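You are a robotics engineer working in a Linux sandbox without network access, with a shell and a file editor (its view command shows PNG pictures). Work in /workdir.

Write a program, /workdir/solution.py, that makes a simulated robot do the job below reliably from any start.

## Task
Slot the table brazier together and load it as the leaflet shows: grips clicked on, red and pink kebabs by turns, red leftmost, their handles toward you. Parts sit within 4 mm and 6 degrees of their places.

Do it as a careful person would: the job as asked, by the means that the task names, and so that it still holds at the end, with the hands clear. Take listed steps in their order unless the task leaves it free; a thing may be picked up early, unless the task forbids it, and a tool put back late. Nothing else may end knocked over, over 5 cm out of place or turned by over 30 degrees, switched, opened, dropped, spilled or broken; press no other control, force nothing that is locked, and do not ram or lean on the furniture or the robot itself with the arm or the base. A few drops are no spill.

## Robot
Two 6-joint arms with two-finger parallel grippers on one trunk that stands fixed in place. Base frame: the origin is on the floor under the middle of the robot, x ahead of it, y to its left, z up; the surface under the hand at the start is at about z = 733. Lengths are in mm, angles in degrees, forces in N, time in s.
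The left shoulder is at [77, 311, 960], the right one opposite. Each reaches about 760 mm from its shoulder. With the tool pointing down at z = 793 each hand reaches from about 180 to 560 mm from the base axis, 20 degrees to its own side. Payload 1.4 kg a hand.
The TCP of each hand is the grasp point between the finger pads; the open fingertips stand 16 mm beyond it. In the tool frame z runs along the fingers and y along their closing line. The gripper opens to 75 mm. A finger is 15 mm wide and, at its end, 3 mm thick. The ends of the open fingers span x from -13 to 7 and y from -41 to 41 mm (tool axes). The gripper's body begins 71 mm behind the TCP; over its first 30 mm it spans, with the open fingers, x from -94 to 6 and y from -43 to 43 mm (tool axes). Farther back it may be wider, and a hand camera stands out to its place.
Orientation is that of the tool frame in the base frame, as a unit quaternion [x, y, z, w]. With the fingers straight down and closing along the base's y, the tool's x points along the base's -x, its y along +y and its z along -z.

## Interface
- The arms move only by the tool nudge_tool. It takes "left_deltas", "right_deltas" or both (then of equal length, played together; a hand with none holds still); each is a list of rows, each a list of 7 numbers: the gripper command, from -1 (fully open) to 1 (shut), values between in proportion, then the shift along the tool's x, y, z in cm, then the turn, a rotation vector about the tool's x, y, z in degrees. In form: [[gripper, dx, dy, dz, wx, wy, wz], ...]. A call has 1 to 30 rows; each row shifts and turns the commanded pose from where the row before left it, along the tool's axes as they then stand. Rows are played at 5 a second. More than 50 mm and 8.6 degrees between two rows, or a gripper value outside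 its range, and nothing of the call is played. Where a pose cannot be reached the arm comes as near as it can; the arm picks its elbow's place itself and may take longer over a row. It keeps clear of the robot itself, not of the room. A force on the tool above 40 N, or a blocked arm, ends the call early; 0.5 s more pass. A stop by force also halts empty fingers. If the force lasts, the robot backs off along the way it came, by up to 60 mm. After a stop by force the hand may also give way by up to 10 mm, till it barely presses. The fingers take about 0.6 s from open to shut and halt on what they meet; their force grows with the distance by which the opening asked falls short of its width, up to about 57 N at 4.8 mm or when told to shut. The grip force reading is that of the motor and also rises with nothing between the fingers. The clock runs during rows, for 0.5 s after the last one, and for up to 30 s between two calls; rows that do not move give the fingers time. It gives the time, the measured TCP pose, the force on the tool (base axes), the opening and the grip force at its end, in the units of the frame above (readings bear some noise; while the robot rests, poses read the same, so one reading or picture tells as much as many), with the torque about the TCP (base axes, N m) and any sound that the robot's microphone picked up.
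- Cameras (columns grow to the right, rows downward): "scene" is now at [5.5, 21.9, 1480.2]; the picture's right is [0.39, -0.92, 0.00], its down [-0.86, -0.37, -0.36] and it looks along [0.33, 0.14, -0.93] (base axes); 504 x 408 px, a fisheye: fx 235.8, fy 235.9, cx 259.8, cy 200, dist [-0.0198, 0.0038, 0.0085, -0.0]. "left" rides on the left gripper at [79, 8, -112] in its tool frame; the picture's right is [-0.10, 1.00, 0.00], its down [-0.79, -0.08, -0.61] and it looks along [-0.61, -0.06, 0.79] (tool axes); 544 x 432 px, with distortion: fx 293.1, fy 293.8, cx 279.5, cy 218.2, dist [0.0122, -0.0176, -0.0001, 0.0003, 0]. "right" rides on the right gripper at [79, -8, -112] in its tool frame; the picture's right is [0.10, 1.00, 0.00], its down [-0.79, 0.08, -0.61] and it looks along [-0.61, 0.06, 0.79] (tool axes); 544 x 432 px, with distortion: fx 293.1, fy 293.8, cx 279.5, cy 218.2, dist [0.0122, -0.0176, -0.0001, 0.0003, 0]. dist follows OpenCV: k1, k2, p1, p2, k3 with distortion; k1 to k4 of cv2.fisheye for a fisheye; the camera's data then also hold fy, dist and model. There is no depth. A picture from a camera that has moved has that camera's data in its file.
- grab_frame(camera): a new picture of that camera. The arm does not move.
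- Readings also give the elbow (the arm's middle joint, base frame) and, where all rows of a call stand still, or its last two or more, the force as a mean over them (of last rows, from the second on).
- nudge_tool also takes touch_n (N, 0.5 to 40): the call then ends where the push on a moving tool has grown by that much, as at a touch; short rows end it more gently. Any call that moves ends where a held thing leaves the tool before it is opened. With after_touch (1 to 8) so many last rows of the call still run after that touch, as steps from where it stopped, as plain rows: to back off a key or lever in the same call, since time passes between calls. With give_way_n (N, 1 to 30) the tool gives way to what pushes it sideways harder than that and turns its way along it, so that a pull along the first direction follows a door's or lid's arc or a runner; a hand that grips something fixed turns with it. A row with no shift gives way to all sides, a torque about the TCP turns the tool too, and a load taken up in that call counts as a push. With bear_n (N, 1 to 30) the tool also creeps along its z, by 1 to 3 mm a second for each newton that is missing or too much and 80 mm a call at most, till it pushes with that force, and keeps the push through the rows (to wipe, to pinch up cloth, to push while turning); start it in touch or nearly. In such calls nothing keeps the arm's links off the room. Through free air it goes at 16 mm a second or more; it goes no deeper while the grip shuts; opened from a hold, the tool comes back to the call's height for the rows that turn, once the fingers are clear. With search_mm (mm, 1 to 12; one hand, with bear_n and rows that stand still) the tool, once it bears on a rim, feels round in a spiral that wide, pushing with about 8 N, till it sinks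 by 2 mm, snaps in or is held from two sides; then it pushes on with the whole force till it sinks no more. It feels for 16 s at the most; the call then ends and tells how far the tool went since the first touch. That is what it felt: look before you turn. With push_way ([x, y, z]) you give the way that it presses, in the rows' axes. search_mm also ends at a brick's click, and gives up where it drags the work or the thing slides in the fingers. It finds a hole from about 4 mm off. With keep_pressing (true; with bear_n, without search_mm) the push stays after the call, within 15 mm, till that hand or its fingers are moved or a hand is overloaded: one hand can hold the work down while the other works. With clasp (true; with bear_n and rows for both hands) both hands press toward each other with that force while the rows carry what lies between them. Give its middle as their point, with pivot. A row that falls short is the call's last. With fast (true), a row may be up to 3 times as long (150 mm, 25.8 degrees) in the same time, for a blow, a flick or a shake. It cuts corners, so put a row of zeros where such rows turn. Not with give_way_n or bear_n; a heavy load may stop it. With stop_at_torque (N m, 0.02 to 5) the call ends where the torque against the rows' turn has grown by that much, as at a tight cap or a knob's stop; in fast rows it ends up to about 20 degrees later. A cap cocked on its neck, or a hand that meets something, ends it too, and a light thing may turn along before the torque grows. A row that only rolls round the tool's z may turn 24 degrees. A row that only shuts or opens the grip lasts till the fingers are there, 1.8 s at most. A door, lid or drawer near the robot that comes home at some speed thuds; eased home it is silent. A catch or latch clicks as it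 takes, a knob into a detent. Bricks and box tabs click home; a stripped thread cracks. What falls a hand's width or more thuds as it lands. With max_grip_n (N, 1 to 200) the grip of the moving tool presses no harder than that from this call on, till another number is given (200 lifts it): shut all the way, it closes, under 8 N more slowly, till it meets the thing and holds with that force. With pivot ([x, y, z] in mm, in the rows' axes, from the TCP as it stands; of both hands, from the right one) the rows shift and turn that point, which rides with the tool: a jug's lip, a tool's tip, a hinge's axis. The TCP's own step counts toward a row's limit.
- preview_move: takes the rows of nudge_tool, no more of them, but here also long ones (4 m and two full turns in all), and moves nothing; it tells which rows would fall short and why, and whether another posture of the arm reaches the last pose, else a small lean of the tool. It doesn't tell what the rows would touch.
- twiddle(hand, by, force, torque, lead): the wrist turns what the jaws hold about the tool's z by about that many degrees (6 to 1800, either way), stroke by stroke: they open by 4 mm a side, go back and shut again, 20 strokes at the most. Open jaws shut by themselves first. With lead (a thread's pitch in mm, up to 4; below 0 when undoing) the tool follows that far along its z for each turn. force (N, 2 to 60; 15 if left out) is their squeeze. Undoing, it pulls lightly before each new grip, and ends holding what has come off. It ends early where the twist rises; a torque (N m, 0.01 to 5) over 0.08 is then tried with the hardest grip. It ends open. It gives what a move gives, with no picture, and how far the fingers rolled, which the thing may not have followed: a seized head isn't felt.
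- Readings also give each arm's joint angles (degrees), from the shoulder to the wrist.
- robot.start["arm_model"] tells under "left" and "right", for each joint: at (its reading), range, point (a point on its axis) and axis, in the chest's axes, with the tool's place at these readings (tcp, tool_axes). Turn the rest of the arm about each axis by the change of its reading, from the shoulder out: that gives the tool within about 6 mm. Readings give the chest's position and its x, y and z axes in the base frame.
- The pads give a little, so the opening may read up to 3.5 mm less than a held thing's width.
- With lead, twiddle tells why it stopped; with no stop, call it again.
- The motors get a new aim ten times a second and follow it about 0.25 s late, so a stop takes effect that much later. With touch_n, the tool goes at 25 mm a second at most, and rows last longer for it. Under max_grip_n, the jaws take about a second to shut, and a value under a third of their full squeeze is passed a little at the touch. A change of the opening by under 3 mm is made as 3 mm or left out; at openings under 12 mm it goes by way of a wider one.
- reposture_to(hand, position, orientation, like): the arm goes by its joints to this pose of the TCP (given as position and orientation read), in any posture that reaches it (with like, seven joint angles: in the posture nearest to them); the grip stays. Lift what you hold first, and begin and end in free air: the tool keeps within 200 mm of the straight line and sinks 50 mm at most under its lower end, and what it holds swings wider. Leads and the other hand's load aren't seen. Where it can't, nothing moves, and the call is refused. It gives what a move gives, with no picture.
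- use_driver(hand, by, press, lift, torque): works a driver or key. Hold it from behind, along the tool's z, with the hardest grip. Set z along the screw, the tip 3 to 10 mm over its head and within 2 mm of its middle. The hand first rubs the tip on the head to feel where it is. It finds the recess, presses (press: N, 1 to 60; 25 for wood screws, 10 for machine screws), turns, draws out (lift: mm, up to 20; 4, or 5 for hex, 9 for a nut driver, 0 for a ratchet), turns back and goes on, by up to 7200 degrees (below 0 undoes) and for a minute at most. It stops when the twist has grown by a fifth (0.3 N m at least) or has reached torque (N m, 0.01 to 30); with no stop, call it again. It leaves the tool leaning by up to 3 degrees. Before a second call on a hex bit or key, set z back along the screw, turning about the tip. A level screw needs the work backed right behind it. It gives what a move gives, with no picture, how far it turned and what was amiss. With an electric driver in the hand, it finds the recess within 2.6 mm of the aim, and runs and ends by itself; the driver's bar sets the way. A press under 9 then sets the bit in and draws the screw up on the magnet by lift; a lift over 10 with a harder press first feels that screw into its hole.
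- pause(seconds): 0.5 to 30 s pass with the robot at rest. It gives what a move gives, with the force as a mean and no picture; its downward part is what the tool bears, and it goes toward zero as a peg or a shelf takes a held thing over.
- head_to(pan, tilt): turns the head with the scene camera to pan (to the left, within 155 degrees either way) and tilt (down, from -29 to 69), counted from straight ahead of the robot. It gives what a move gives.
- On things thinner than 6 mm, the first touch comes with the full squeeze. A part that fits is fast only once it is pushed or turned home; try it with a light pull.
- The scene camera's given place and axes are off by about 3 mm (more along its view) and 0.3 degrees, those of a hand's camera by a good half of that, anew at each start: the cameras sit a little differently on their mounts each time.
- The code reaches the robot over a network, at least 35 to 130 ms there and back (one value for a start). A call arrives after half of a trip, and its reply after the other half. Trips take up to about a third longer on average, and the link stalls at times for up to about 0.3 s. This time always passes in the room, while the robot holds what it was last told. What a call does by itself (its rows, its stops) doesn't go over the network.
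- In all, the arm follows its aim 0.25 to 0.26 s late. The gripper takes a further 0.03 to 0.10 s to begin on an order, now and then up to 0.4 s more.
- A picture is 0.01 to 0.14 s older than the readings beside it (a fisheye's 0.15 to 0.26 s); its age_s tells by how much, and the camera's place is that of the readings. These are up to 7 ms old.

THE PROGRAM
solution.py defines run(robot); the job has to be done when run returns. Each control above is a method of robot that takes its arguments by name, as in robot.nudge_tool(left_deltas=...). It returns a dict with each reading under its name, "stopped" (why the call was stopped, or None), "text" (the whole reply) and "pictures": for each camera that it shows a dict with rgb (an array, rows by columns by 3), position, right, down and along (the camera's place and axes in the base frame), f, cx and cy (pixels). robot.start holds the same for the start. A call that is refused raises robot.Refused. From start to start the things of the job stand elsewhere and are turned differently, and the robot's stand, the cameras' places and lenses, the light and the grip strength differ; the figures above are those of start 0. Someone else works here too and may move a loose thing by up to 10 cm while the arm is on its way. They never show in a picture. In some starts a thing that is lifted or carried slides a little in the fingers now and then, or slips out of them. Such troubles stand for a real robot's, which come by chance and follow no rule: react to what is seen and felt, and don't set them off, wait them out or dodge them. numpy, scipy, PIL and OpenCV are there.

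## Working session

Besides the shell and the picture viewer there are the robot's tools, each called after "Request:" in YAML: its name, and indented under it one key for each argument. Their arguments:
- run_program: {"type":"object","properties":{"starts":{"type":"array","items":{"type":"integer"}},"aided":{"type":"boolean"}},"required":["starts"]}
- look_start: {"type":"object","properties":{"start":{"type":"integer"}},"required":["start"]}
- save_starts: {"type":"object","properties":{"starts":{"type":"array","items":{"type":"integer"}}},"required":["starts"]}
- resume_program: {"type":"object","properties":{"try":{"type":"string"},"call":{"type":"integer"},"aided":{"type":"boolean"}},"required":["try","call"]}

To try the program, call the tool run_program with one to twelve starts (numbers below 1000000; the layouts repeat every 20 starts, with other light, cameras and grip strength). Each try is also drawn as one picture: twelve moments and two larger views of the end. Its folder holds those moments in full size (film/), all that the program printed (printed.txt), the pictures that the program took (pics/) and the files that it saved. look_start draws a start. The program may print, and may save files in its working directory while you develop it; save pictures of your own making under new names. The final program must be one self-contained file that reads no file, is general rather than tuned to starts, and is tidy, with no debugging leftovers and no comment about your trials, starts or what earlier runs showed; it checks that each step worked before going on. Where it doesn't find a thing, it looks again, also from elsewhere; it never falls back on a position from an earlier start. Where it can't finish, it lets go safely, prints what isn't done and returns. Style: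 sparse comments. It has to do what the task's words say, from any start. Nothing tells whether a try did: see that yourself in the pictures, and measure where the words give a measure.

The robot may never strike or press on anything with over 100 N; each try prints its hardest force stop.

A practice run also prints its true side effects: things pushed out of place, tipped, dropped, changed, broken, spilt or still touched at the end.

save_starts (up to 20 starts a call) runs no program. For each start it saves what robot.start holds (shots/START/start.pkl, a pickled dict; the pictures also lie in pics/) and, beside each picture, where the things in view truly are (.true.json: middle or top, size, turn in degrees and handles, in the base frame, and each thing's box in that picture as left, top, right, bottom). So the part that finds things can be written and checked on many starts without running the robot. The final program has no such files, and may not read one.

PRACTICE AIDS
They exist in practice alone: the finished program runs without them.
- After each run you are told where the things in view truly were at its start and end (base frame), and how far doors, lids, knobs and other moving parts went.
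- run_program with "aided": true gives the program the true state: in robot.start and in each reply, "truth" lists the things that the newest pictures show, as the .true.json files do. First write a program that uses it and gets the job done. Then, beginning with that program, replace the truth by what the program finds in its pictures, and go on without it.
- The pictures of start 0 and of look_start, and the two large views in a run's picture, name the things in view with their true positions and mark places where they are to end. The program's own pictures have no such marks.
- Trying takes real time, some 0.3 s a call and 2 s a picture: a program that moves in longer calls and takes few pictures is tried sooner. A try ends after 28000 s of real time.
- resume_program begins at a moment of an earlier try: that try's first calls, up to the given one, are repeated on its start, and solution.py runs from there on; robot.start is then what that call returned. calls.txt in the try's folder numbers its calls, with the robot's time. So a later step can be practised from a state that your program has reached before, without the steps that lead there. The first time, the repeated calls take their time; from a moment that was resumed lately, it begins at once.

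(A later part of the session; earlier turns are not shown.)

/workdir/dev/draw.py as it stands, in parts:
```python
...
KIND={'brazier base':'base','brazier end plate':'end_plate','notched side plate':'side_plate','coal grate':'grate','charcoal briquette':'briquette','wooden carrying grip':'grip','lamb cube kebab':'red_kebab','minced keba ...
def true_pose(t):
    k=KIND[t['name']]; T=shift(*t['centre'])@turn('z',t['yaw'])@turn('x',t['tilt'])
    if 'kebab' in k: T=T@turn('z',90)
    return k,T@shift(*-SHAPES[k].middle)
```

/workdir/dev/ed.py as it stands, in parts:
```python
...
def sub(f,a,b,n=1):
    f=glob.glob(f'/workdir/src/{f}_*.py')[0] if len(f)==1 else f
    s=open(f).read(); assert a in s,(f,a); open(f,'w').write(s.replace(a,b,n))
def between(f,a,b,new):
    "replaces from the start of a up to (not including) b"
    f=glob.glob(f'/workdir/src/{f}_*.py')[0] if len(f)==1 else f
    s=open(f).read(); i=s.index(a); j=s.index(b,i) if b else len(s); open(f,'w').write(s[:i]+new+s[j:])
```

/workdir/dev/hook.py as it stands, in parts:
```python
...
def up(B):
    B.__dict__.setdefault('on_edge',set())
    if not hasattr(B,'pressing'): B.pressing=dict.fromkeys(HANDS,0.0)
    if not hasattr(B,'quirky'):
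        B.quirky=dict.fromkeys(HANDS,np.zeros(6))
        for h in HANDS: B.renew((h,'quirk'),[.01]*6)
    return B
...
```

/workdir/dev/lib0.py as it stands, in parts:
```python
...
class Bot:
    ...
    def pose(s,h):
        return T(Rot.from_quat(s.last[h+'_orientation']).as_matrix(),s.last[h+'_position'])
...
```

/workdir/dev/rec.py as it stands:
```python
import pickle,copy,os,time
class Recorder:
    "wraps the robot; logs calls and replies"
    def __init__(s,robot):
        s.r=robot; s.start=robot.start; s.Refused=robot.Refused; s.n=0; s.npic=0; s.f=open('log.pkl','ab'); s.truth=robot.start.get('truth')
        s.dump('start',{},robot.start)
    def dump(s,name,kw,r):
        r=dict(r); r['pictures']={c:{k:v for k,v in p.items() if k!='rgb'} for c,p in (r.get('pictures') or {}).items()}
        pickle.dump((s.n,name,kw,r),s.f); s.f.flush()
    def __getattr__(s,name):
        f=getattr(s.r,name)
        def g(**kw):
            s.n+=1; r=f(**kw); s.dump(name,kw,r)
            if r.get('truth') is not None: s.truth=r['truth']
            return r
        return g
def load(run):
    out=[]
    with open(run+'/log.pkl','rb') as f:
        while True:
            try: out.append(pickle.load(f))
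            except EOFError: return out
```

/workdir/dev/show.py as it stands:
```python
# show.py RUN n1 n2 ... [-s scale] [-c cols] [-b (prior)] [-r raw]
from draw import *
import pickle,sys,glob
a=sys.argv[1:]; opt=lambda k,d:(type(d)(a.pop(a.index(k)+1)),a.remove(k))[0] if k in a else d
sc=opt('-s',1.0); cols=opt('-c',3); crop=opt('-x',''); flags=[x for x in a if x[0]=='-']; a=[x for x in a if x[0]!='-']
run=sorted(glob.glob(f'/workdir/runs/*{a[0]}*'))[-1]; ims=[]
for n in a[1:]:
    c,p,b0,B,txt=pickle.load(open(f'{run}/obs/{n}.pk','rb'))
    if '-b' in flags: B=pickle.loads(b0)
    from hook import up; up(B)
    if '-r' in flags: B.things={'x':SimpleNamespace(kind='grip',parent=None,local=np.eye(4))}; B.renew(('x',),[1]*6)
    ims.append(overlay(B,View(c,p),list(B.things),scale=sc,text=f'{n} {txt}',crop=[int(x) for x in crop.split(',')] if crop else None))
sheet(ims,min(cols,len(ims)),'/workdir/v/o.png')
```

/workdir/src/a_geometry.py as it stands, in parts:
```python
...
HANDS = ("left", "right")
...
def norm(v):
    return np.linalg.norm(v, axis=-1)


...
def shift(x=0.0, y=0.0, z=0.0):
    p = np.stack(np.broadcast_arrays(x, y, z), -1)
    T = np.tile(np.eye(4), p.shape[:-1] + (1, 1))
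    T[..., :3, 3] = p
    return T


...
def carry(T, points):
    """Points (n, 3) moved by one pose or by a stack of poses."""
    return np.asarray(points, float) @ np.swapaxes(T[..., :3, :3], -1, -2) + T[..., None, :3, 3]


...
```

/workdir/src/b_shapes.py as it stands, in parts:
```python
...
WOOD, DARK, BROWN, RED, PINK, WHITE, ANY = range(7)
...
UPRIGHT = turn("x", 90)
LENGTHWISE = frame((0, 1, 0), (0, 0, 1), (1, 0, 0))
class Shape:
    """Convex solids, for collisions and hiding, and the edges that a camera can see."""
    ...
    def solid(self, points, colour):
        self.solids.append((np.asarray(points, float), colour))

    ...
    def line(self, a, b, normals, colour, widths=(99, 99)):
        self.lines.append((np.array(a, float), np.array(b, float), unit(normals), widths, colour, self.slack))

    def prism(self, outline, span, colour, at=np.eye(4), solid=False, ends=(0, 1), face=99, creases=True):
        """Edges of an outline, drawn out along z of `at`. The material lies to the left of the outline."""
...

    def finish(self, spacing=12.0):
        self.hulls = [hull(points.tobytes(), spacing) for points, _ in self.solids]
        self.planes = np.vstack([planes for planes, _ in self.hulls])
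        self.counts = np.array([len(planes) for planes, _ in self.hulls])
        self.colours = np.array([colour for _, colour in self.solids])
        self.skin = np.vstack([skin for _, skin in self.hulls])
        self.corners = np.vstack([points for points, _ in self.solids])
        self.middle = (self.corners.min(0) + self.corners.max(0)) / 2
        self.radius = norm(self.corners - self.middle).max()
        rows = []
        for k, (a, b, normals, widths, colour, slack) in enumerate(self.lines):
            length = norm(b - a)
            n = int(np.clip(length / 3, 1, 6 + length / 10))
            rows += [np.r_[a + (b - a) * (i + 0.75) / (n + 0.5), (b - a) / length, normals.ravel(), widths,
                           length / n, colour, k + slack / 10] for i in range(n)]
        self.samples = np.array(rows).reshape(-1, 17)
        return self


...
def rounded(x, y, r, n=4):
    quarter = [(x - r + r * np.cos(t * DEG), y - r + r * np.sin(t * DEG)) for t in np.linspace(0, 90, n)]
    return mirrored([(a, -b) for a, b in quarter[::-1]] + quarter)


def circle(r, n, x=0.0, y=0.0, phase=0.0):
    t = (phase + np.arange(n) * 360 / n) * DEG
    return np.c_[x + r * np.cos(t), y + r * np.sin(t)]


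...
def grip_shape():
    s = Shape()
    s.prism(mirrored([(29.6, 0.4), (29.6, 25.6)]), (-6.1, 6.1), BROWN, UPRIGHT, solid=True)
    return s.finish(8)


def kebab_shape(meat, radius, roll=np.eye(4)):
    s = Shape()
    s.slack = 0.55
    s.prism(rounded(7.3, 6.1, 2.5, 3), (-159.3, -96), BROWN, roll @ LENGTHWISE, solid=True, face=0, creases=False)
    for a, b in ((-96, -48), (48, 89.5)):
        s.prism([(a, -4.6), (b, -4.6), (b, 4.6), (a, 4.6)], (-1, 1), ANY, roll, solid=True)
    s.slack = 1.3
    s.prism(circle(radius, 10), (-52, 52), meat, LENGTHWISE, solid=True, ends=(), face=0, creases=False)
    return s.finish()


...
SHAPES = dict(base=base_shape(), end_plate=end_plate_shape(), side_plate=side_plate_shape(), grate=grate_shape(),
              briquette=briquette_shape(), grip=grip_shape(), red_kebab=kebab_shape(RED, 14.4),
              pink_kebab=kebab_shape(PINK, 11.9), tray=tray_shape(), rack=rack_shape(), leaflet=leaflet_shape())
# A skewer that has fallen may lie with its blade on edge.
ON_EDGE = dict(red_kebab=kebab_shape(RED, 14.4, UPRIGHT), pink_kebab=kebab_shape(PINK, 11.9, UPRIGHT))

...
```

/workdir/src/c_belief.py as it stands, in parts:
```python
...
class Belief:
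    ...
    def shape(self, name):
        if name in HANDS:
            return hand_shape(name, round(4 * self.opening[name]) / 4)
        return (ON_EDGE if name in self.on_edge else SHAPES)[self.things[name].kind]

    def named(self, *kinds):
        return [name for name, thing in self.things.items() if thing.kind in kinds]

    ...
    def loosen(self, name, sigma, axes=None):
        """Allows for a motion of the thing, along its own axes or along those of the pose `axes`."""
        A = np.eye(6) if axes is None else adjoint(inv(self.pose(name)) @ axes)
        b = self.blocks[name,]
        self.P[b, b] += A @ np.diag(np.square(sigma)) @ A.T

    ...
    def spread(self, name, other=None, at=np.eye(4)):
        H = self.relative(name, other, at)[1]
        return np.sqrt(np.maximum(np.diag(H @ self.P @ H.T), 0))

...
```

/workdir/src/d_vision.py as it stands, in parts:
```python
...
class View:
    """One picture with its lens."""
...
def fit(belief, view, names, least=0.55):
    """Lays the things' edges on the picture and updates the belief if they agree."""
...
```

```bash
cd /workdir/dev; awk '/CHECKPOINT 513/,/CHECKPOINT 570/' ../runs/068_start311/dev.log | cut -c1-170 | head -70; cat draw.py
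```

```text
CHECKPOINT 513 p1 clock 945 B:6/0 G:6/1 S1:5/1 S2:5/0 r1:6/0 r2:6/0 r3:5/0 p1:5/1 p2:6/1 p3:6/1 Q1:5/0 Q2:4/0 g1:5/0/1 g2:4/1/1 E1:5/0/0 E2:5/0/0 t=1120 M331
    choose ('right', 'pink_kebab2') edge [-48.4   0.    6.7   0.  132.    0. ] 6.7
  [517] R T:16/92/0.7 p2*:18/98/0.7
    at grasp [0.7 0.3 0.4]
    closed 22.6 [ 1.7 -0.6 -0.4  0.2  0.2  0.1]
  [523] R T:16/99/0.7 p2*:16/95/1.1
    in hand 22.5 [-1.1  0.1  3.  -0.1 -1.1  0.6] 
CHECKPOINT 523 p1 clock 963 B:6/0 G:6/1 S1:5/1 S2:5/0 r1:6/0 r2:6/0 r3:5/0 p1:5/1 p2:11/0 p3:6/1 Q1:5/0 Q2:4/0 g1:5/0/1 g2:4/1/1 E1:5/0/0 E2:5/0/0 t=1136 M331
    put pink_kebab2 right ('pink_kebab', 2) [3.3]
  [525] R T:9/92/0.7 p1:22/86/0.5 S1:27/68/0.9 p2*:16/86/0.4 B*:0/0/0.0
    blind [-0.   0.1 18.3 -0.  -0.2 -0.2]
  [529] R S1:31/77/1.0 T:9/87/0.7 r1:19/83/0.5 p2*:16/82/0.1 B*:0/0/0.0
  [530] L S1:38/86/0.3 G:38/59/0.2 p1:19/93/1.1 p2*:18/85/2.3 B*:0/0/0.0
    mouth [-0.2 -0.1 17.2 -0.2  0.7 -0.1] [0.6 0.6 0.8 1.4 0.4 0.2]
    down [ 0.3  0.4 -1.2 -0.  -0.  -0. ] [0.2 0.5 0.3]
  [536] L S1:40/89/0.4 G:38/61/0.3 E1:13/95/0.5 p2*:18/79/1.9
    placed [-3.7 -0.2  1.1  0.9 -1.   0.9]
CHECKPOINT 536 p2 clock 983 B:6/0 G:5/1 S1:5/1 S2:5/0 r1:6/0 r2:6/0 r3:5/0 p1:5/1 p2:6/1 p3:6/1 Q1:5/0 Q2:4/0 g1:5/0/1 g2:4/1/1 E1:5/0/0 E2:5/0/0 t=1164 M331
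  [539] R p2:26/81/0.1 r1:25/89/0.2 p1:20/97/0.5 B:15/96/0.3
  [542] L p2:26/85/0.4 r1:24/83/0.6 T:14/98/0.5 E1:17/82/0.2
    reconsider pink_kebab2 [np.float64(0.68), np.float64(0.7)] [-3.8 -0.4  0.3  1.1  0.   0.1]
    choose ('right', 'pink_kebab2') edge [-50.6   0.   11.5   0.  140.    0. ] 11.4
  [546] R S1:45/77/0.8 T:9/92/0.7 p1:23/82/0.3 p2*:22/90/0.8
    at grasp [-0.5  0.4  0.4]
    closed 22.9 [ 0.5 -0.3 -0.2 -0.1 -0.2 -0. ]
  [552] R S1:39/66/1.5 p1:23/87/0.2 T:9/83/0.8 p2*:18/97/1.3
    in hand 22.9 [ 0.5  0.1 -0.  -0.2 -1.3  0.2] 
CHECKPOINT 552 p1 clock 1023 B:6/0 G:5/1 S1:5/1 S2:5/0 r1:6/0 r2:6/0 r3:5/0 p1:5/1 p2:5/0 p3:6/1 Q1:5/0 Q2:4/0 g1:5/0/1 g2:4/1/1 E1:5/0/0 E2:5/0/0 t=1198 M331
    put pink_kebab2 right ('pink_kebab', 2) [3.3]
  [554] R S1:40/66/2.5 T:9/78/0.5 p1:23/79/1.2 p2*:18/96/0.6 B*:0/0/0.0
    blind [ 1.1  0.3 16.  -0.   0.  -0.1]
  [557] R S1:48/72/0.6 T:9/88/0.3 r1:22/82/0.3 p2*:17/93/0.7 B*:0/0/0.0
  [558] L r1:24/75/0.5 p1:14/85/0.2 E1:11/98/0.2 p2*:25/94/2.0 B*:4/69/0.1
    mouth [ 1.   0.5 14.3 -0.1  1.2  0.1] [0.4 0.4 0.3 0.9 0.2 0.2]
    down [ 1.2 -0.1 -0.8  0.1 -0.4  0.1] [1.2 0.  0.3]
  [564] L r1:24/76/0.4 g1:11/86/0.3 E1:11/93/0.3 p2*:21/95/1.1
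    placed [ 1.3 -0.3  0.1 -1.4 -0.3  0.1]
CHECKPOINT 564 p2 clock 1042 B:6/0 G:5/1 S1:5/1 S2:5/0 r1:6/0 r2:6/0 r3:5/0 p1:5/1 p2:5/1 p3:5/1 Q1:5/0 Q2:4/0 g1:5/0/1 g2:4/1/1 E1:5/0/0 E2:5/0/0 t=1223 M331
  [567] L p3:25/90/0.2 r2:23/79/0.2 p1:22/82/0.2 r1:21/74/0.1
    check red_kebab1 21 0.89 [-1.2 -0.5 -0.7 -2.6  0.4 -1. ]
    check red_kebab2 23 0.79 [ 0.9 -0.2  0.4 -2.2 -0.3  0.2]
    check red_kebab3 17 0.93 [ 0.3 -0.   0.4 -0.  -0.2 -0.7]
    check pink_kebab1 22 0.82 [ 0.8  0.5  0.1 -0.6  0.  -0.3]
    check pink_kebab2 20 0.84 [ 1.1 -0.6  0.1 -1.3 -0.3 -0. ]
    check pink_kebab3 25 0.9 [ 0.1 -0.8  0.7 -1.2 -0.2 -0. ]
    check grip1 5 0.72 [-0.1  0.  -0.1 -0.7  0.1  0. ]
    check grip2 15 0.93 [ 0.1  0.6  0.3 -0.8 -0.  -0.1]
  [569] L p1:22/83/0.2 r2:21/81/0.2 p3:19/84/0.3 r3:18/81/0.2
    check red_kebab1 18 0.91 [-1.2 -0.1 -0.1 -2.1  0.2 -0.8]
    check red_kebab2 21 0.82 [ 0.8 -0.2  0.3 -1.7 -0.3  0.2]
    check red_kebab3 18 0.81 [ 0.4 -0.   0.4  0.5 -0.1 -0.7]
    check pink_kebab1 22 0.83 [ 0.8  0.4  0.2 -0.1 -0.1 -0.3]
    check pink_kebab2 19 0.81 [ 1.1 -0.6  0.3 -1.2 -0.3 -0.1]
    check pink_kebab3 19 0.84 [ 0.1 -0.9  0.5 -0.7 -0.3 -0. ]
    check grip1 10 0.82 [-0.2  0.  -0.2 -0.7  0.1  0.1]
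    check grip2 10 0.78 [-0.   0.7  0.6 -0.6  0.  -0.1]
CHECKPOINT 570 end t=1242 M331
import sys; sys.path.insert(0,'/workdir/src')
from d_vision import *
def overlay(belief,view,names=None,scale=2,gamma=.7,text='',crop=None):
    names=names or list(belief.things)+([view.camera] if view.camera in HANDS else [])
    im=cv2.resize(view.rgb[:,:,::-1],None,fx=scale,fy=scale,interpolation=cv2.INTER_CUBIC)
    im=(255*(np.clip(im,0,255)/255.)**gamma).astype('u1')
    E=visible_edges(belief,view,names)
    if E is not None:
        for p,c in zip(E.uv,E.contrast):
            cv2.circle(im,tuple(np.round(((p+.5)*scale-.5)*16).astype(int)),int(12+3*scale),(0,255,0) if norm(c) else (255,255,0),-1,cv2.LINE_AA,4)
    if view.camera in HANDS: im=np.ascontiguousarray(im[::-1,::-1])
    if crop is not None: im=np.ascontiguousarray(im[int(crop[1]*scale):int(crop[3]*scale),int(crop[0]*scale):int(crop[2]*scale)])
    for i,t in enumerate(text.split('\n')): cv2.putText(im,t,(5,16+16*i),0,.5,(0,0,0),3); cv2.putText(im,t,(5,16+16*i),0,.5,(0,255,255),1)
    return im
def sheet(ims,cols,out):
    H=max(i.shape[0] for i in ims);W=max(i.shape[1] for i in ims)
    ims=[np.pad(i,((0,H-i.shape[0]),(0,W-i.shape[1]),(0,0))) for i in ims]
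    while len(ims)%cols: ims.append(np.zeros_like(ims[0]))
    cv2.imwrite(out,np.vstack([np.hstack(ims[i:i+cols]) for i in range(0,len(ims),cols)]))
def tool_of(d,h):
    T=shift(*d[h+'_position']); T[:3,:3]=Rotation.from_quat(d[h+'_orientation']).as_matrix(); return T
def feed(B,d):
    for h in HANDS: B.read(h,tool_of(d,h),d[h+'_grip_width'])
def mounts(B,d):
    for c,p in d['pictures'].items():
        C=frame(p['right'],p['down'],p['along'],p['position']); U,_,V=np.linalg.svd(C[:3,:3]); C[:3,:3]=U@V
        if c in HANDS:
            C=inv(tool_of(d,c))@C; C[:3,3]=CAMERA_PLACE[c]
        B.mounts[c]=C
KIND={'brazier base':'base','brazier end plate':'end_plate','notched side plate':'side_plate','coal grate':'grate','charcoal briquette':'briquette','wooden carrying grip':'grip','lamb cube kebab':'red_kebab','minced kebab':'pink_kebab'}
def true_pose(t):
    k=KIND[t['name']]; T=shift(*t['centre'])@turn('z',t['yaw'])@turn('x',t['tilt'])
    if 'kebab' in k: T=T@turn('z',90)
    return k,T@shift(*-SHAPES[k].middle)
```

```bash
cd /workdir/dev; python3 show.py 068_start311 523 530 539 558 -s 1.6 -c 2 -r
```

```text
(no output)
```

View /workdir/v/o.png

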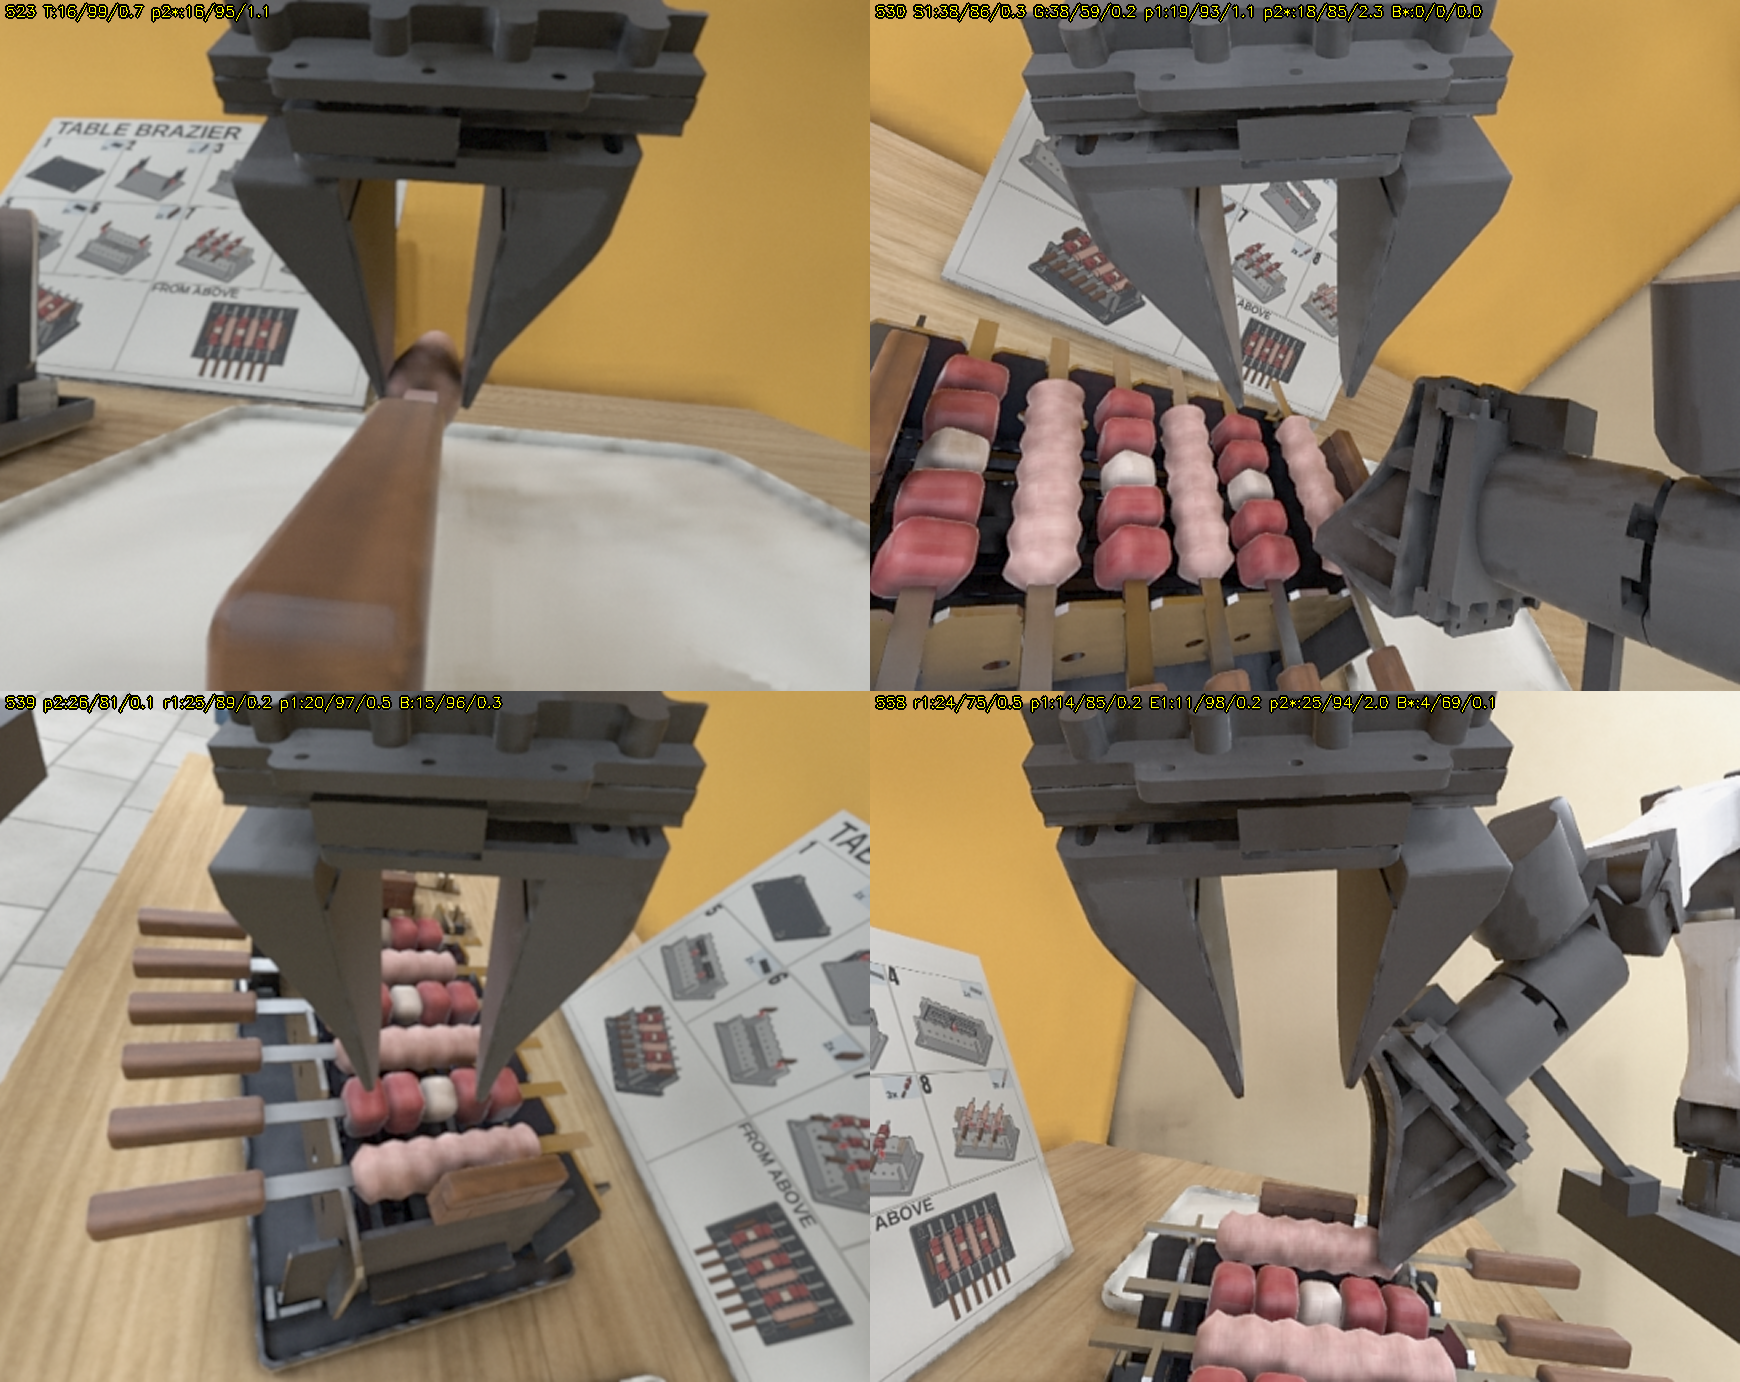

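```bash
cd /workdir; grep -n "OUTLINES\|ON_EDGE\|kebab" src/e_search.py src/f_motion.py | head -40; sed -n '/^def recall/,/^def [a-z_]*(/p;/^def adopt_best/,/^$/p;/^def settle_blade/,/^$/p' src/e_search.py; cat dev/ed.py; cat dev/go.sh
```

```text
src/e_search.py:14:RAISED = dict(red_kebab=5, pink_kebab=5, base=4, racked_sides=RACK_FLOOR)
src/e_search.py:21:OUTLINES = {kind: [solid for solid in shape.solids if solid[1] != ANY] for kind, shape in SHAPES.items()}
src/e_search.py:22:OUTLINES.update(leaflet=OUTLINES["leaflet"][:1], grate=[slab((-114, 114), (-59, 59), (0, 4), BARS)],
src/e_search.py:121:    triangles = [(points[simplex], plane[:3], colour) for points, colour in OUTLINES[kind]
src/e_search.py:161:    corners = np.vstack([points for points, _ in OUTLINES[kind]])
src/e_search.py:170:        shown = sum(shot.lookup(evidence, spots, channel=OUTLINES[kind][-1][1]) for shot, evidence in shots)
src/e_search.py:288:    # A briquette is the same on each of its six faces; how a kebab is rolled hardly shows.
src/e_search.py:290:    return poses @ turn("x", wrap(roll, 60) - roll if kind == "briquette" else -roll * ("kebab" in kind))
def adopt_best(belief, trials):
    """Makes the belief the one with the best score. Returns that score."""
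    score, best = max(trials, key=lambda trial: trial[0], default=(0.0, belief))
    vars(belief).update(vars(best))
    return score

def recall(belief, shots, name):
    """Fits a thing in earlier pictures of the hands' cameras. Returns the share of its edges that agree."""
    now, fits = belief.joints, []
    for shot in [shot for shot in shots[::-1] if shot.view.camera in HANDS] * 2:
        belief.joints = shot.joints
        fits.append(fit(belief, shot.view, [name], 0.5))
    belief.joints, fits = now, fits[len(fits) // 2:]
    return sum(f.quality * f.seen for f in fits) / (sum(f.seen for f in fits) + 10)


def place_leaning(belief, shots, name, kind, rng, near=None, likely=()):
def settle_blade(belief, shots, name, lead):
    """Takes a skewer's blade to lie the other way, flat or on edge, if that agrees better by `lead`."""
    same, other = copy.deepcopy(belief), copy.deepcopy(belief)
    other.on_edge ^= {name}
    for trial in (same, other):
        trial.loosen(name, [1.5, 1, 1.5, 3, 0.7, 0.5])
    adopt_best(belief, [(recall(same, shots, name) + lead, belief), (recall(other, shots, name), other)])

import glob
def sub(f,a,b,n=1):
    f=glob.glob(f'/workdir/src/{f}_*.py')[0] if len(f)==1 else f
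    s=open(f).read(); assert a in s,(f,a); open(f,'w').write(s.replace(a,b,n))
def between(f,a,b,new):
    "replaces from the start of a up to (not including) b"
    f=glob.glob(f'/workdir/src/{f}_*.py')[0] if len(f)==1 else f
    s=open(f).read(); i=s.index(a); j=s.index(b,i) if b else len(s); open(f,'w').write(s[:i]+new+s[j:])
#!/bin/bash
# usage: go.sh [run ck [steps]]  -> writes the dev driver as solution.py
cd /workdir; cp dev/driver.py solution.py
if [ -n "$2" ]; then sed -i "s/^RESUME=None/RESUME=('$(basename runs/$1*)',$2)/" solution.py; fi
if [ -n "$3" ]; then sed -i "s/^STEPS=999/STEPS=$3/" solution.py; fi
grep -E "^(RESUME|STEPS)" solution.py
if [ -n "$DROPS" ]; then sed -i "s/^DROPS={}/DROPS=dict($DROPS)/" solution.py; grep ^DROPS solution.py; fi

if [ -n "$TOPPLE" ]; then sed -i "s/^TOPPLE={}/TOPPLE=dict($TOPPLE)/" solution.py; grep ^TOPPLE solution.py; fi
if [ -n "$OFFSET" ]; then sed -i "s/^OFFSET={}/OFFSET=dict($OFFSET)/" solution.py; grep ^OFFSET solution.py; fi
if [ -n "$UNTIL" ]; then sed -i "s/^UNTIL=99/UNTIL=$UNTIL/" solution.py; grep ^UNTIL solution.py; fi
```

```bash
cd /workdir; sed -n '/^class Rig/,$p' src/f_motion.py
```

```text
class Rig:
    """The robot's arms and cameras, tied to the belief."""

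    def __init__(self, robot):
        self.robot, self.belief, self.heard = robot, Belief(), ""
        self.tool, self.lens, self.aim, self.command, self.drag, self.trim, self.asked = ({} for _ in range(7))
        self.take(robot.start)
        for camera, picture in robot.start["pictures"].items():
            self.mount(camera, picture)
        for hand in HANDS:
            self.aim[hand] = self.command[hand] = self.belief.joints[hand]
            self.drag[hand], self.trim[hand], self.asked[hand] = np.zeros(6), np.zeros(6), 75.0

    def take(self, reply):
        self.reply = reply
        self.heard += str(reply.get("heard") or "")
        for hand in HANDS:
            T = shift(*reply[hand + "_position"])
            T[:3, :3] = Rotation.from_quat(reply[hand + "_orientation"]).as_matrix()
            self.tool[hand] = T
            self.belief.read(hand, T, reply[hand + "_grip_width"])
        return reply

    def mount(self, camera, picture):
        C = frame(picture["right"], picture["down"], picture["along"], picture["position"])
        C[:3, :3] = Rotation.from_matrix(C[:3, :3]).as_matrix()
        if camera in HANDS:
            C = inv(self.tool[camera]) @ C
            if norm(C[:3, 3] - CAMERA_PLACE[camera]) < 4:
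                C[:3, 3] = CAMERA_PLACE[camera]
        self.belief.mounts[camera], self.lens[camera] = C, View(camera, picture)

    def picture(self, camera):
        picture = self.robot.grab_frame(camera=camera)["pictures"][camera]
        if camera not in HANDS:
            self.mount(camera, picture)
        return View(camera, picture)

    def play(self, hand, commands, **options):
        """Sends the steps between commanded motor angles as rows. Returns why the move was stopped, or None."""
        far, angle = gap(forward(hand, commands[:-1]), forward(hand, commands[1:]))
        counts = np.maximum(far / 47, angle / 8).astype(int) + 1
        pieces = [np.linspace(a, b, n, False) for a, b, n in zip(commands, commands[1:], counts)]
        poses = forward(hand, np.vstack(pieces + [commands[-1]]))
        steps = to_vector(inv(poses[:-1]) @ poses[1:]) * (0.1, 0.1, 0.1, 1, 1, 1)
        rows = np.c_[np.full(len(steps), 1 - self.asked[hand] / 37.5), steps].tolist()
        for k in range(0, len(rows), 30):
            try:
                reply = self.take(self.robot.nudge_tool(**{hand + "_deltas": rows[k:k + 30]}, **options))
                stopped = reply["stopped"] or "out of reach" * ("out of reach" in reply["text"])
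            except self.robot.Refused:
                stopped = "refused"
            if stopped:
                self.take_over(hand)
                return stopped
        return None

    def take_over(self, hand):
        """Goes on from where the robot itself has left the hand."""
        self.aim[hand], self.trim[hand] = self.belief.joints[hand], np.zeros(6)
        self.command[hand] = self.aim[hand] + self.lead(hand, self.aim[hand]) + self.drag[hand]

    def lead(self, hand, joints):
        """What the command needs beyond the motor angles to bear the load."""
        return self.trim[hand] - JOINT_GIVE * self.belief.torques(hand, joints, links=False)

    def follow(self, hand, path, speed=220.0, contact=False, **options):
        """Moves through motor angles, leading each joint by its friction. In contact the lag is kept."""
        knots = [self.aim[hand]] + list(path)
        dense = np.vstack([np.linspace(a, b, 30)[k > 0:] for k, (a, b) in enumerate(zip(knots, knots[1:]))])
        tools = forward(hand, dense)
        far, angle = gap(tools[:-1], tools[1:])
        rows = np.r_[0, np.cumsum(np.maximum(far / (speed / 5), angle / min(7.0, speed / 15)) + 1e-6)]
        steps = np.ones(int(rows[-1]) + 1)
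        if len(steps) > 2:
            steps = np.r_[0.5, steps, 0.4]
        marks = np.r_[0, np.cumsum(steps), steps.sum()] * rows[-1] / steps.sum()
        joints = np.column_stack([np.interp(marks, rows, column) for column in dense.T])
        drags = [self.drag[hand]]
        for step in np.diff(joints, axis=0):
            drags.append(np.clip(drags[-1] + 4 * step, -JOINT_FRICTION, JOINT_FRICTION))
        commands = joints + drags + self.lead(hand, joints)
        commands[0] = self.command[hand]
        commands[1:] = np.clip(commands[1:], *LIMITS)
        self.aim[hand], self.drag[hand], self.command[hand] = joints[-1], drags[-1], commands[-1]
        stopped = self.play(hand, commands, **options)
        if not contact and not stopped:
            miss = 0.75 * (self.aim[hand] - self.belief.joints[hand])
            self.aim[hand] = self.aim[hand] - miss
            if self.belief.held(hand):
                self.trim[hand] = self.trim[hand] + miss
            else:
                self.command[hand] = self.command[hand] - miss
        return stopped

    def relax(self, hand):
        """Ends all pushing and bearing, so that the hand stays put when it lets go."""
        self.aim[hand], self.trim[hand], self.drag[hand] = self.belief.joints[hand], np.zeros(6), np.zeros(6)
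        self.play(hand, np.linspace(self.command[hand], self.aim[hand], 4))
        self.command[hand] = self.aim[hand]

    def lag(self, hand):
        """How far the tool stands from where it was sent."""
        return self.tool[hand][:3, 3] - forward(hand, self.aim[hand])[:3, 3]

    def settle(self, hand, T, within=1.2, tries=3):
        """Takes out what the soft joints leave between the tool and T."""
        for _ in range(tries):
            A = self.belief.pose(hand)
            if max(norm((A - T)[:3, 3] * (1, 1, 0.5)), 2 * gap(A, T)[1]) < within:
                break
            if self.follow(hand, [self.belief.solve(hand, T)[0]], 60):
                raise Setback("the hand met something")

    def travel(self, hand, goal, margin=22.0):
        """Free move around everything, to motor angles."""
        if norm(goal - self.belief.joints[hand]) < 0.3:
            return
        path = plan_path(self.belief, hand, goal, margin)
        if path is None:
            raise Setback("no way there")
        if self.follow(hand, path, 150 if self.belief.held(hand) else 220):
            raise Setback("the move was stopped")
        if gap(self.tool[hand], forward(hand, goal))[0] > 20:
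            raise Setback("the arm fell short")

    def go(self, hand, T, margin=22.0):
        goal, spare = self.belief.solve(hand, T)
        if spare < 0:
            raise Setback("out of reach")
        self.travel(hand, goal, margin)

    def parking(self, hand):
        """Motor angles out of the way; farther from the shoulder if what the hand holds needs the room."""
        room = clearance(self.belief, hand, self.belief.true_tool(hand, PARKED[hand]), ignore=[OTHER[hand]])
        return PARKED[hand][np.argmax(np.minimum(room, 30)) if self.belief.held(hand) else 0]

    def park(self, hand):
        """Takes the hand out of the way. The other one goes first if it hems this one in."""
        goal = self.parking(hand)
        if norm(goal - self.belief.joints[hand]) > 4:
            if plan_path(self.belief, hand, goal) is None:
                self.travel(OTHER[hand], self.parking(OTHER[hand]))
            self.travel(hand, goal)

    def glide(self, hand, T, speed=80.0, within=None, **options):
        """Straight move. Returns why it was stopped, or None."""
        A = self.belief.true_tool(hand, self.aim[hand])
        step = to_vector(inv(A) @ T)
        shares = np.linspace(0, 1, int(norm(step[:3]) / 15 + norm(step[3:]) / 6) + 2)[1:]
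        path, spare = self.belief.solve(hand, A @ from_vector(shares[:, None] * step))
        if spare.min() < -1.5:
            raise Setback("out of reach")
        stopped = self.follow(hand, path, speed, **options)
        if within and not stopped:
            self.settle(hand, T, within)
        return stopped

    def jaws(self, hand, opening, force=200):
        self.asked[hand] = float(np.clip(opening, 0, 75))
        self.play(hand, np.zeros((2, 6)), max_grip_n=force)
        return self.belief.opening[hand]
```

```bash
cd /workdir; cp -r src bak/src_ctx21_start; cd dev; python3 - <<'EOF'
from ed import *
sub('b','''    def finish(self, spacing=12.0):''','''    def lathe(self, profile, colour, sides=10):
        """Outline of a round body along x, from its radii along it."""
        rings = np.array([np.c_[np.full(sides, x), circle(r, sides)] for x, r in profile])
        ahead, caps = np.roll(rings, -1, 1), np.tile((1, 0, 0), (1, sides, 1))
        out = np.vstack([-caps, np.cross((ahead - rings)[:-1], np.diff(rings, axis=0)), caps])
        for k, i in np.ndindex(rings.shape[:2]):
            self.line(rings[k, i], ahead[k, i], out[k:k + 2, i], colour, (0, 0))
            if k:
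                self.line(rings[k - 1, i], rings[k, i], out[k, [i - 1, i]], colour, (0, 0))

    def finish(self, spacing=12.0):''')
EOF
cat > t86.py <<'EOF'
# per-picture lengthwise fits with old and new kebab shapes
from hook import *
from rec import load
import glob,re,collections,copy
import b_shapes
def make(meat,radius,profile,taper):
    s=Shape(); s.slack=.55
    s.prism(rounded(7.3, 6.1, 2.5, 3), (-159.3, -96), BROWN, LENGTHWISE, solid=True, face=0, creases=False)
    for a, b in ((-96, -48), (48, 89.5)):
        s.prism([(a, -4.6), (b, -4.6), (b, 4.6), (a, 4.6)], (-1, 1), ANY, solid=True)
    s.slack=1.3
    s.lathe(profile,meat)
    s.solid([(x,*p) for x,r in profile for p in circle(min(r,radius),10)],meat)
    return s.finish()
OLD={k:SHAPES[k] for k in('red_kebab','pink_kebab')}
NEW=dict(red_kebab=make(RED,14.4,[(-55,11.5),(-52.5,14.4),(50.5,14.4),(53,11.5)],1),pink_kebab=make(PINK,11.9,[(-55.3,6),(-49.5,12.6),(45.5,12.6),(52.3,6)],1))
if __name__=='__main__':
  rng=np.random.default_rng(0); rows=[]
  for run in sorted(glob.glob('/workdir/runs/06[48]*')):
    L={n:r.get('truth') for n,name,kw,r in load(run)}
    for f in sorted(glob.glob(run+'/obs/*.pk'),key=lambda f:int(os.path.basename(f)[:-3])):
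        n=int(os.path.basename(f)[:-3]); c,p,b0,B,txt=pickle.load(open(f,'rb')); up(B); tr=L.get(n)
        if not tr or 'base' not in B.things or c=='scene': continue
        base=[true_pose(t)[1] for t in tr if t['name']=='brazier base']
        if not base: continue
        V=None
        for name in B.named('red_kebab','pink_kebab'):
            if B.things[name].parent is None or name in B.on_edge: continue
            T=B.pose(name); k=B.things[name].kind
            if norm((T-B.pose('base'))[:2,3])>130: continue
            ts=[np.array(t['centre']) for t in tr if KIND.get(t['name'])==k]
            if not ts: continue
            def error(B):
                T=B.pose(name); cc=carry(T,[(-34.9,0,0)])[0]; t=min(ts,key=lambda t:norm(t-cc))
                return ((cc-B.pose('base')[:3,3])-(t-base[0][:3,3]))@T[:3,0]
            e0=error(B)
            if abs(e0)>15: continue
            if B.things[name].parent=='base' and rng.random()>.35: continue
            V=V or View(c,p); off=rng.normal()*3; out=[]
            for S in (OLD,NEW):
                SHAPES.update(S); C=copy.deepcopy(B); C.things[name].local=C.things[name].local@shift(off-e0); C.loosen(name,[3.5,.3,.3,.5,.3,.2])
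                f=fit(C,V,[name]); out+=[error(C),C.spread(name,'base')[0],f.quality,f.seen]
            par=B.things[name].parent
            if out[3]>8: rows.append((run[-12:],n,name,'own' if par==c else 'helper' if par in HANDS else 'seated',off,*out))
    print(run,len(rows),flush=True)
  pickle.dump(rows,open('/tmp/t86.pk','wb'))
EOF
cat > t86b.py <<'EOF'
import pickle,numpy as np,collections
rows=pickle.load(open('/tmp/t86.pk','rb')); G=collections.defaultdict(list)
for r in rows: G[r[2][:3],r[3]].append(r[4:])
for k in sorted(G):
    a=np.array(G[k]); s=f'{k} n={len(a)} '
    for j,t in((1,'old'),(5,'new')):
        e,sg,q=a[:,j],a[:,j+1],a[:,j+2]
        s+=f'| {t} {e.mean():.1f}+-{e.std():.1f} >3:{(abs(e)>3).mean():.2f} claimed {np.median(sg):.1f} confident-wrong {((abs(e)>2.5)&(sg<1)).mean():.3f} unsure {(sg>1.5).mean():.2f} q {q.mean():.2f} '
    print(s)
EOF
time python3 t86.py | tail -2; python3 t86b.py
```

```text
/workdir/runs/068_start316 646
/workdir/runs/068_start318 688
('pin', 'helper') n=46 | old 0.4+-1.8 >3:0.09 claimed 0.6 confident-wrong 0.000 unsure 0.35 q 0.89 | new 0.2+-0.8 >3:0.00 claimed 0.5 confident-wrong 0.000 unsure 0.09 q 0.91 
('pin', 'own') n=95 | old 1.4+-2.8 >3:0.31 claimed 1.2 confident-wrong 0.158 unsure 0.33 q 0.89 | new 1.5+-2.5 >3:0.28 claimed 1.0 confident-wrong 0.179 unsure 0.18 q 0.92 
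('pin', 'seated') n=124 | old 0.2+-1.1 >3:0.04 claimed 0.7 confident-wrong 0.000 unsure 0.15 q 0.90 | new 0.2+-0.9 >3:0.02 claimed 0.6 confident-wrong 0.008 unsure 0.03 q 0.92 
('red', 'helper') n=44 | old -0.2+-1.5 >3:0.07 claimed 0.8 confident-wrong 0.000 unsure 0.27 q 0.91 | new -0.6+-2.3 >3:0.25 claimed 1.0 confident-wrong 0.091 unsure 0.39 q 0.86 
('red', 'own') n=89 | old 0.6+-1.0 >3:0.02 claimed 0.8 confident-wrong 0.000 unsure 0.15 q 0.99 | new 0.6+-0.9 >3:0.02 claimed 0.8 confident-wrong 0.000 unsure 0.13 q 0.98 
('red', 'seated') n=290 | old 0.2+-2.0 >3:0.09 claimed 0.7 confident-wrong 0.000 unsure 0.30 q 0.90 | new -0.0+-1.9 >3:0.11 claimed 0.8 confident-wrong 0.041 unsure 0.22 q 0.89 
real	4m2.400s
user	3m51.707s
sys	0m7.165s
```

```bash
cd /workdir/dev; python3 - <<'EOF'
from ed import *
between('b','    def lathe(','    def finish(','''    def lathe(self, profile, colour, sides=10):
        """A round body along x, from its radii along it. Only its outline counts, and not its ends."""
        rings = np.array([np.c_[np.full(sides, x), circle(r, sides)] for x, r in profile])
        ahead = np.roll(rings, -1, 1)
        out = np.cross((ahead - rings)[:-1], np.diff(rings, axis=0))
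        for k, i in np.ndindex(out.shape[:2]):
            self.line(rings[k, i], rings[k + 1, i], out[k, [i - 1, i]], colour, (0, 0))
            if k:
                self.line(rings[k, i], ahead[k, i], out[k - 1:k + 1, i], colour, (0, 0))
        self.solid(np.vstack(rings), colour)

''')
sub('b','def kebab_shape(meat, radius, roll=np.eye(4)):','''MEAT = {RED: [(-52, 14.4), (52, 14.4)], PINK: [(-55.3, 6), (-49.8, 12.2), (45.8, 12.2), (52.3, 6)]}


def kebab_shape(meat, roll=np.eye(4)):''')
sub('b','''    s.prism(circle(radius, 10), (-52, 52), meat, LENGTHWISE, solid=True, ends=(), face=0, creases=False)
''','''    s.lathe(MEAT[meat], meat)
''')
sub('b','''grip=grip_shape(), red_kebab=kebab_shape(RED, 14.4),
              pink_kebab=kebab_shape(PINK, 11.9), tray''','''grip=grip_shape(), red_kebab=kebab_shape(RED), pink_kebab=kebab_shape(PINK),
              tray''')
sub('b','kebab_shape(RED, 14.4, UPRIGHT), pink_kebab=kebab_shape(PINK, 11.9, UPRIGHT)','kebab_shape(RED, UPRIGHT), pink_kebab=kebab_shape(PINK, UPRIGHT)')
EOF
python3 - <<'EOF'
import sys,importlib.util,numpy as np
sys.path.insert(0,'/workdir/src')
import b_shapes as N
sp=importlib.util.spec_from_file_location('old','/workdir/bak/src_ctx21_start/b_shapes.py'); O=importlib.util.module_from_spec(sp); sp.loader.exec_module(O)
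a,b=O.SHAPES['red_kebab'],N.SHAPES['red_kebab']
print(a.samples.shape,b.samples.shape,np.abs(a.samples-b.samples).max(0).round(3))
a,b=O.SHAPES['pink_kebab'],N.SHAPES['pink_kebab']
print(a.samples.shape,b.samples.shape,len(a.skin),len(b.skin),len(a.planes),len(b.planes),len(a.corners),len(b.corners),a.middle,b.middle)
EOF
sed -n 10,30p /workdir/src/e_search.py; sed -n 112,185p /workdir/src/e_search.py
```

```text
(444, 17) (444, 17) [0. 0. 0. 0. 0. 0. 0. 0. 0. 0. 0. 0. 0. 0. 0. 0. 0.]
(444, 17) (514, 17) 199 207 38 58 60 80 [-34.9   0.    0. ] [-34.9   0.    0. ]
               side_plate=[DARK, BARS, BRASS, BROWN, WHITE],
               **dict.fromkeys(("base", "grate", "end_plate", "briquette"), [DARK, BARS, BRASS]))
TILTS = dict(grip=(0, 90), end_plate=(0, 92, 99), side_plate=(90,))
FLIPS = dict(end_plate=95, side_plate=75)
RAISED = dict(red_kebab=5, pink_kebab=5, base=4, racked_sides=RACK_FLOOR)


def slab(xs, ys, zs, colour):
    return np.array(list(itertools.product(xs, ys, zs)), float), colour


OUTLINES = {kind: [solid for solid in shape.solids if solid[1] != ANY] for kind, shape in SHAPES.items()}
OUTLINES.update(leaflet=OUTLINES["leaflet"][:1], grate=[slab((-114, 114), (-59, 59), (0, 4), BARS)],
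                side_plate=[slab((-140, 140), (-1.5, 1.5), (0, 72), BRASS)],
                racked_sides=[slab((-140, 140), (y - 1.5, y + 1.5), (0, 72), BRASS) for y in (0, RACK_PITCH)])


def square(size):
    return np.ones((size, size), np.uint8)


            covered = self.mask(belief, [name], 2 if kind in GROUNDS else 1) > 0
            out[covered] = np.maximum(out[covered], 0) * ~np.isin(colours, GROUNDS.get(kind, colours))
        out[self.hidden > 0] = 0
        return out


@functools.lru_cache
def faces(kind, count):
    """Points spread evenly over a thing's faces, with the outward area and the colour that each stands for."""
    triangles = [(points[simplex], plane[:3], colour) for points, colour in OUTLINES[kind]
                 for convex in [ConvexHull(points)] for simplex, plane in zip(convex.simplices, convex.equations)]
    corners, normals, colours = map(np.array, zip(*triangles))
    areas = np.cumsum(norm(np.cross(corners[:, 1] - corners[:, 0], corners[:, 2] - corners[:, 0])) / 2)
    k = np.searchsorted(areas, (np.arange(count) + 0.5) / count * areas[-1])
    shares = np.diff(np.sort(np.outer(np.arange(count), (0.7549, 0.5698)) % 1), prepend=0, append=1)
    return np.einsum("ni,nij->nj", shares, corners[k]), normals[k] * areas[-1] / count, colours[k]


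def coverage(shots, kind, poses, count, size=1.0):
    """Area of the thing that lies on its colours less the area that does not, and the whole area, over all views."""
    points, areas, colours = faces(kind, count)
    middle = points.mean(0)
    X = carry(poses, middle + size * (points - middle)).astype(np.float32)
    score = whole = 0
    for shot, evidence in shots:
        facing = np.maximum(unit(carry(inv(poses), shot.pose[None, :3, 3])[:, 0] - middle) @ areas.T, 0) * size ** 2
        score, whole = score + (facing * shot.lookup(evidence, X, channel=colours)).sum(1), whole + facing.sum(1)
    return score, whole


def outline_match(shots, kind, poses, reach):
    """Length of the thing's outline that lies on edges of the pictures, with the thing's colour inside."""
    s, total = SHAPES[kind].samples.astype(np.float32), 0
    s, poses = s[::len(s) // 150 + 1], poses.astype(np.float32)
    for shot, evidence in shots:
        rays = unit(carry(inv(poses), shot.pose[None, :3, 3])[:, 0] - SHAPES[kind].middle).astype(np.float32)
        a, b = rays @ s[:, 6:9].T, rays @ s[:, 9:12].T
        k, i = np.nonzero((a > 0) != (b > 0))
        out = np.abs(b[k, i, None]) * s[i, 6:9] + np.abs(a[k, i, None]) * s[i, 9:12]
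        inner, outer = (np.einsum("nij,nj->ni", poses[k, :3, :3], s[i, :3] + side * unit(out)) + poses[k, :3, 3]
                        for side in (-reach, reach))
        step = np.tanh(norm(shot.lookup(shot.smooth, outer) - shot.lookup(shot.smooth, inner)) / 0.3)
        own = shot.lookup(evidence, inner, channel=s[i, 15].astype(int)) > 0
        total = total + np.bincount(k, step * own * s[i, 14] * norm(np.cross(rays[k], s[i, 3:6])), len(poses))
    return total


def outline(kind):
    """The corners of a thing's coloured parts, and their middle."""
    corners = np.vstack([points for points, _ in OUTLINES[kind]])
    return corners, (corners.min(0) + corners.max(0)) / 2


def scatter(belief, shots, kind, turns, rng, near=None):
    """Poses with the given turns and any heading: around a point, else where the pictures show the thing's colour."""
    middle = outline(kind)[1]
    spots = table_spots(belief.front, TABLE + RAISED.get(kind, 0) + middle[2])
    if near is None:
        shown = sum(shot.lookup(evidence, spots, channel=OUTLINES[kind][-1][1]) for shot, evidence in shots)
        odds = np.maximum(shown.astype(float), 0) ** 2 + 1e-6
    else:
        odds = np.exp(-(norm((spots - near)[:, :2]) / 110) ** 2) + 1e-9
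    spots = spots[rng.choice(len(spots), len(turns), p=odds / odds.sum())]
    return shift(*spots.T) @ turn("z", rng.uniform(0, 360, len(turns))) @ turns @ shift(*-middle)


def anneal(belief, kind, poses, rest, rate, rng, free):
    """Improves poses by ever finer random steps. Returns the best ones that differ."""
    corners, middle = outline(kind)
    radius, freedom = norm(corners - middle).max(), np.array([1, 1, free, free, free, 1])
    box = np.array(list(itertools.product(*zip(corners.min(0), corners.max(0)))))
    for scale in (20, 14, 10, 7, 5, 3.5, 2.5, 1.5, 1):
        poses = in_parts(rest, poses)
        x, y, _ = carry(poses, [middle])[:, 0].T
```

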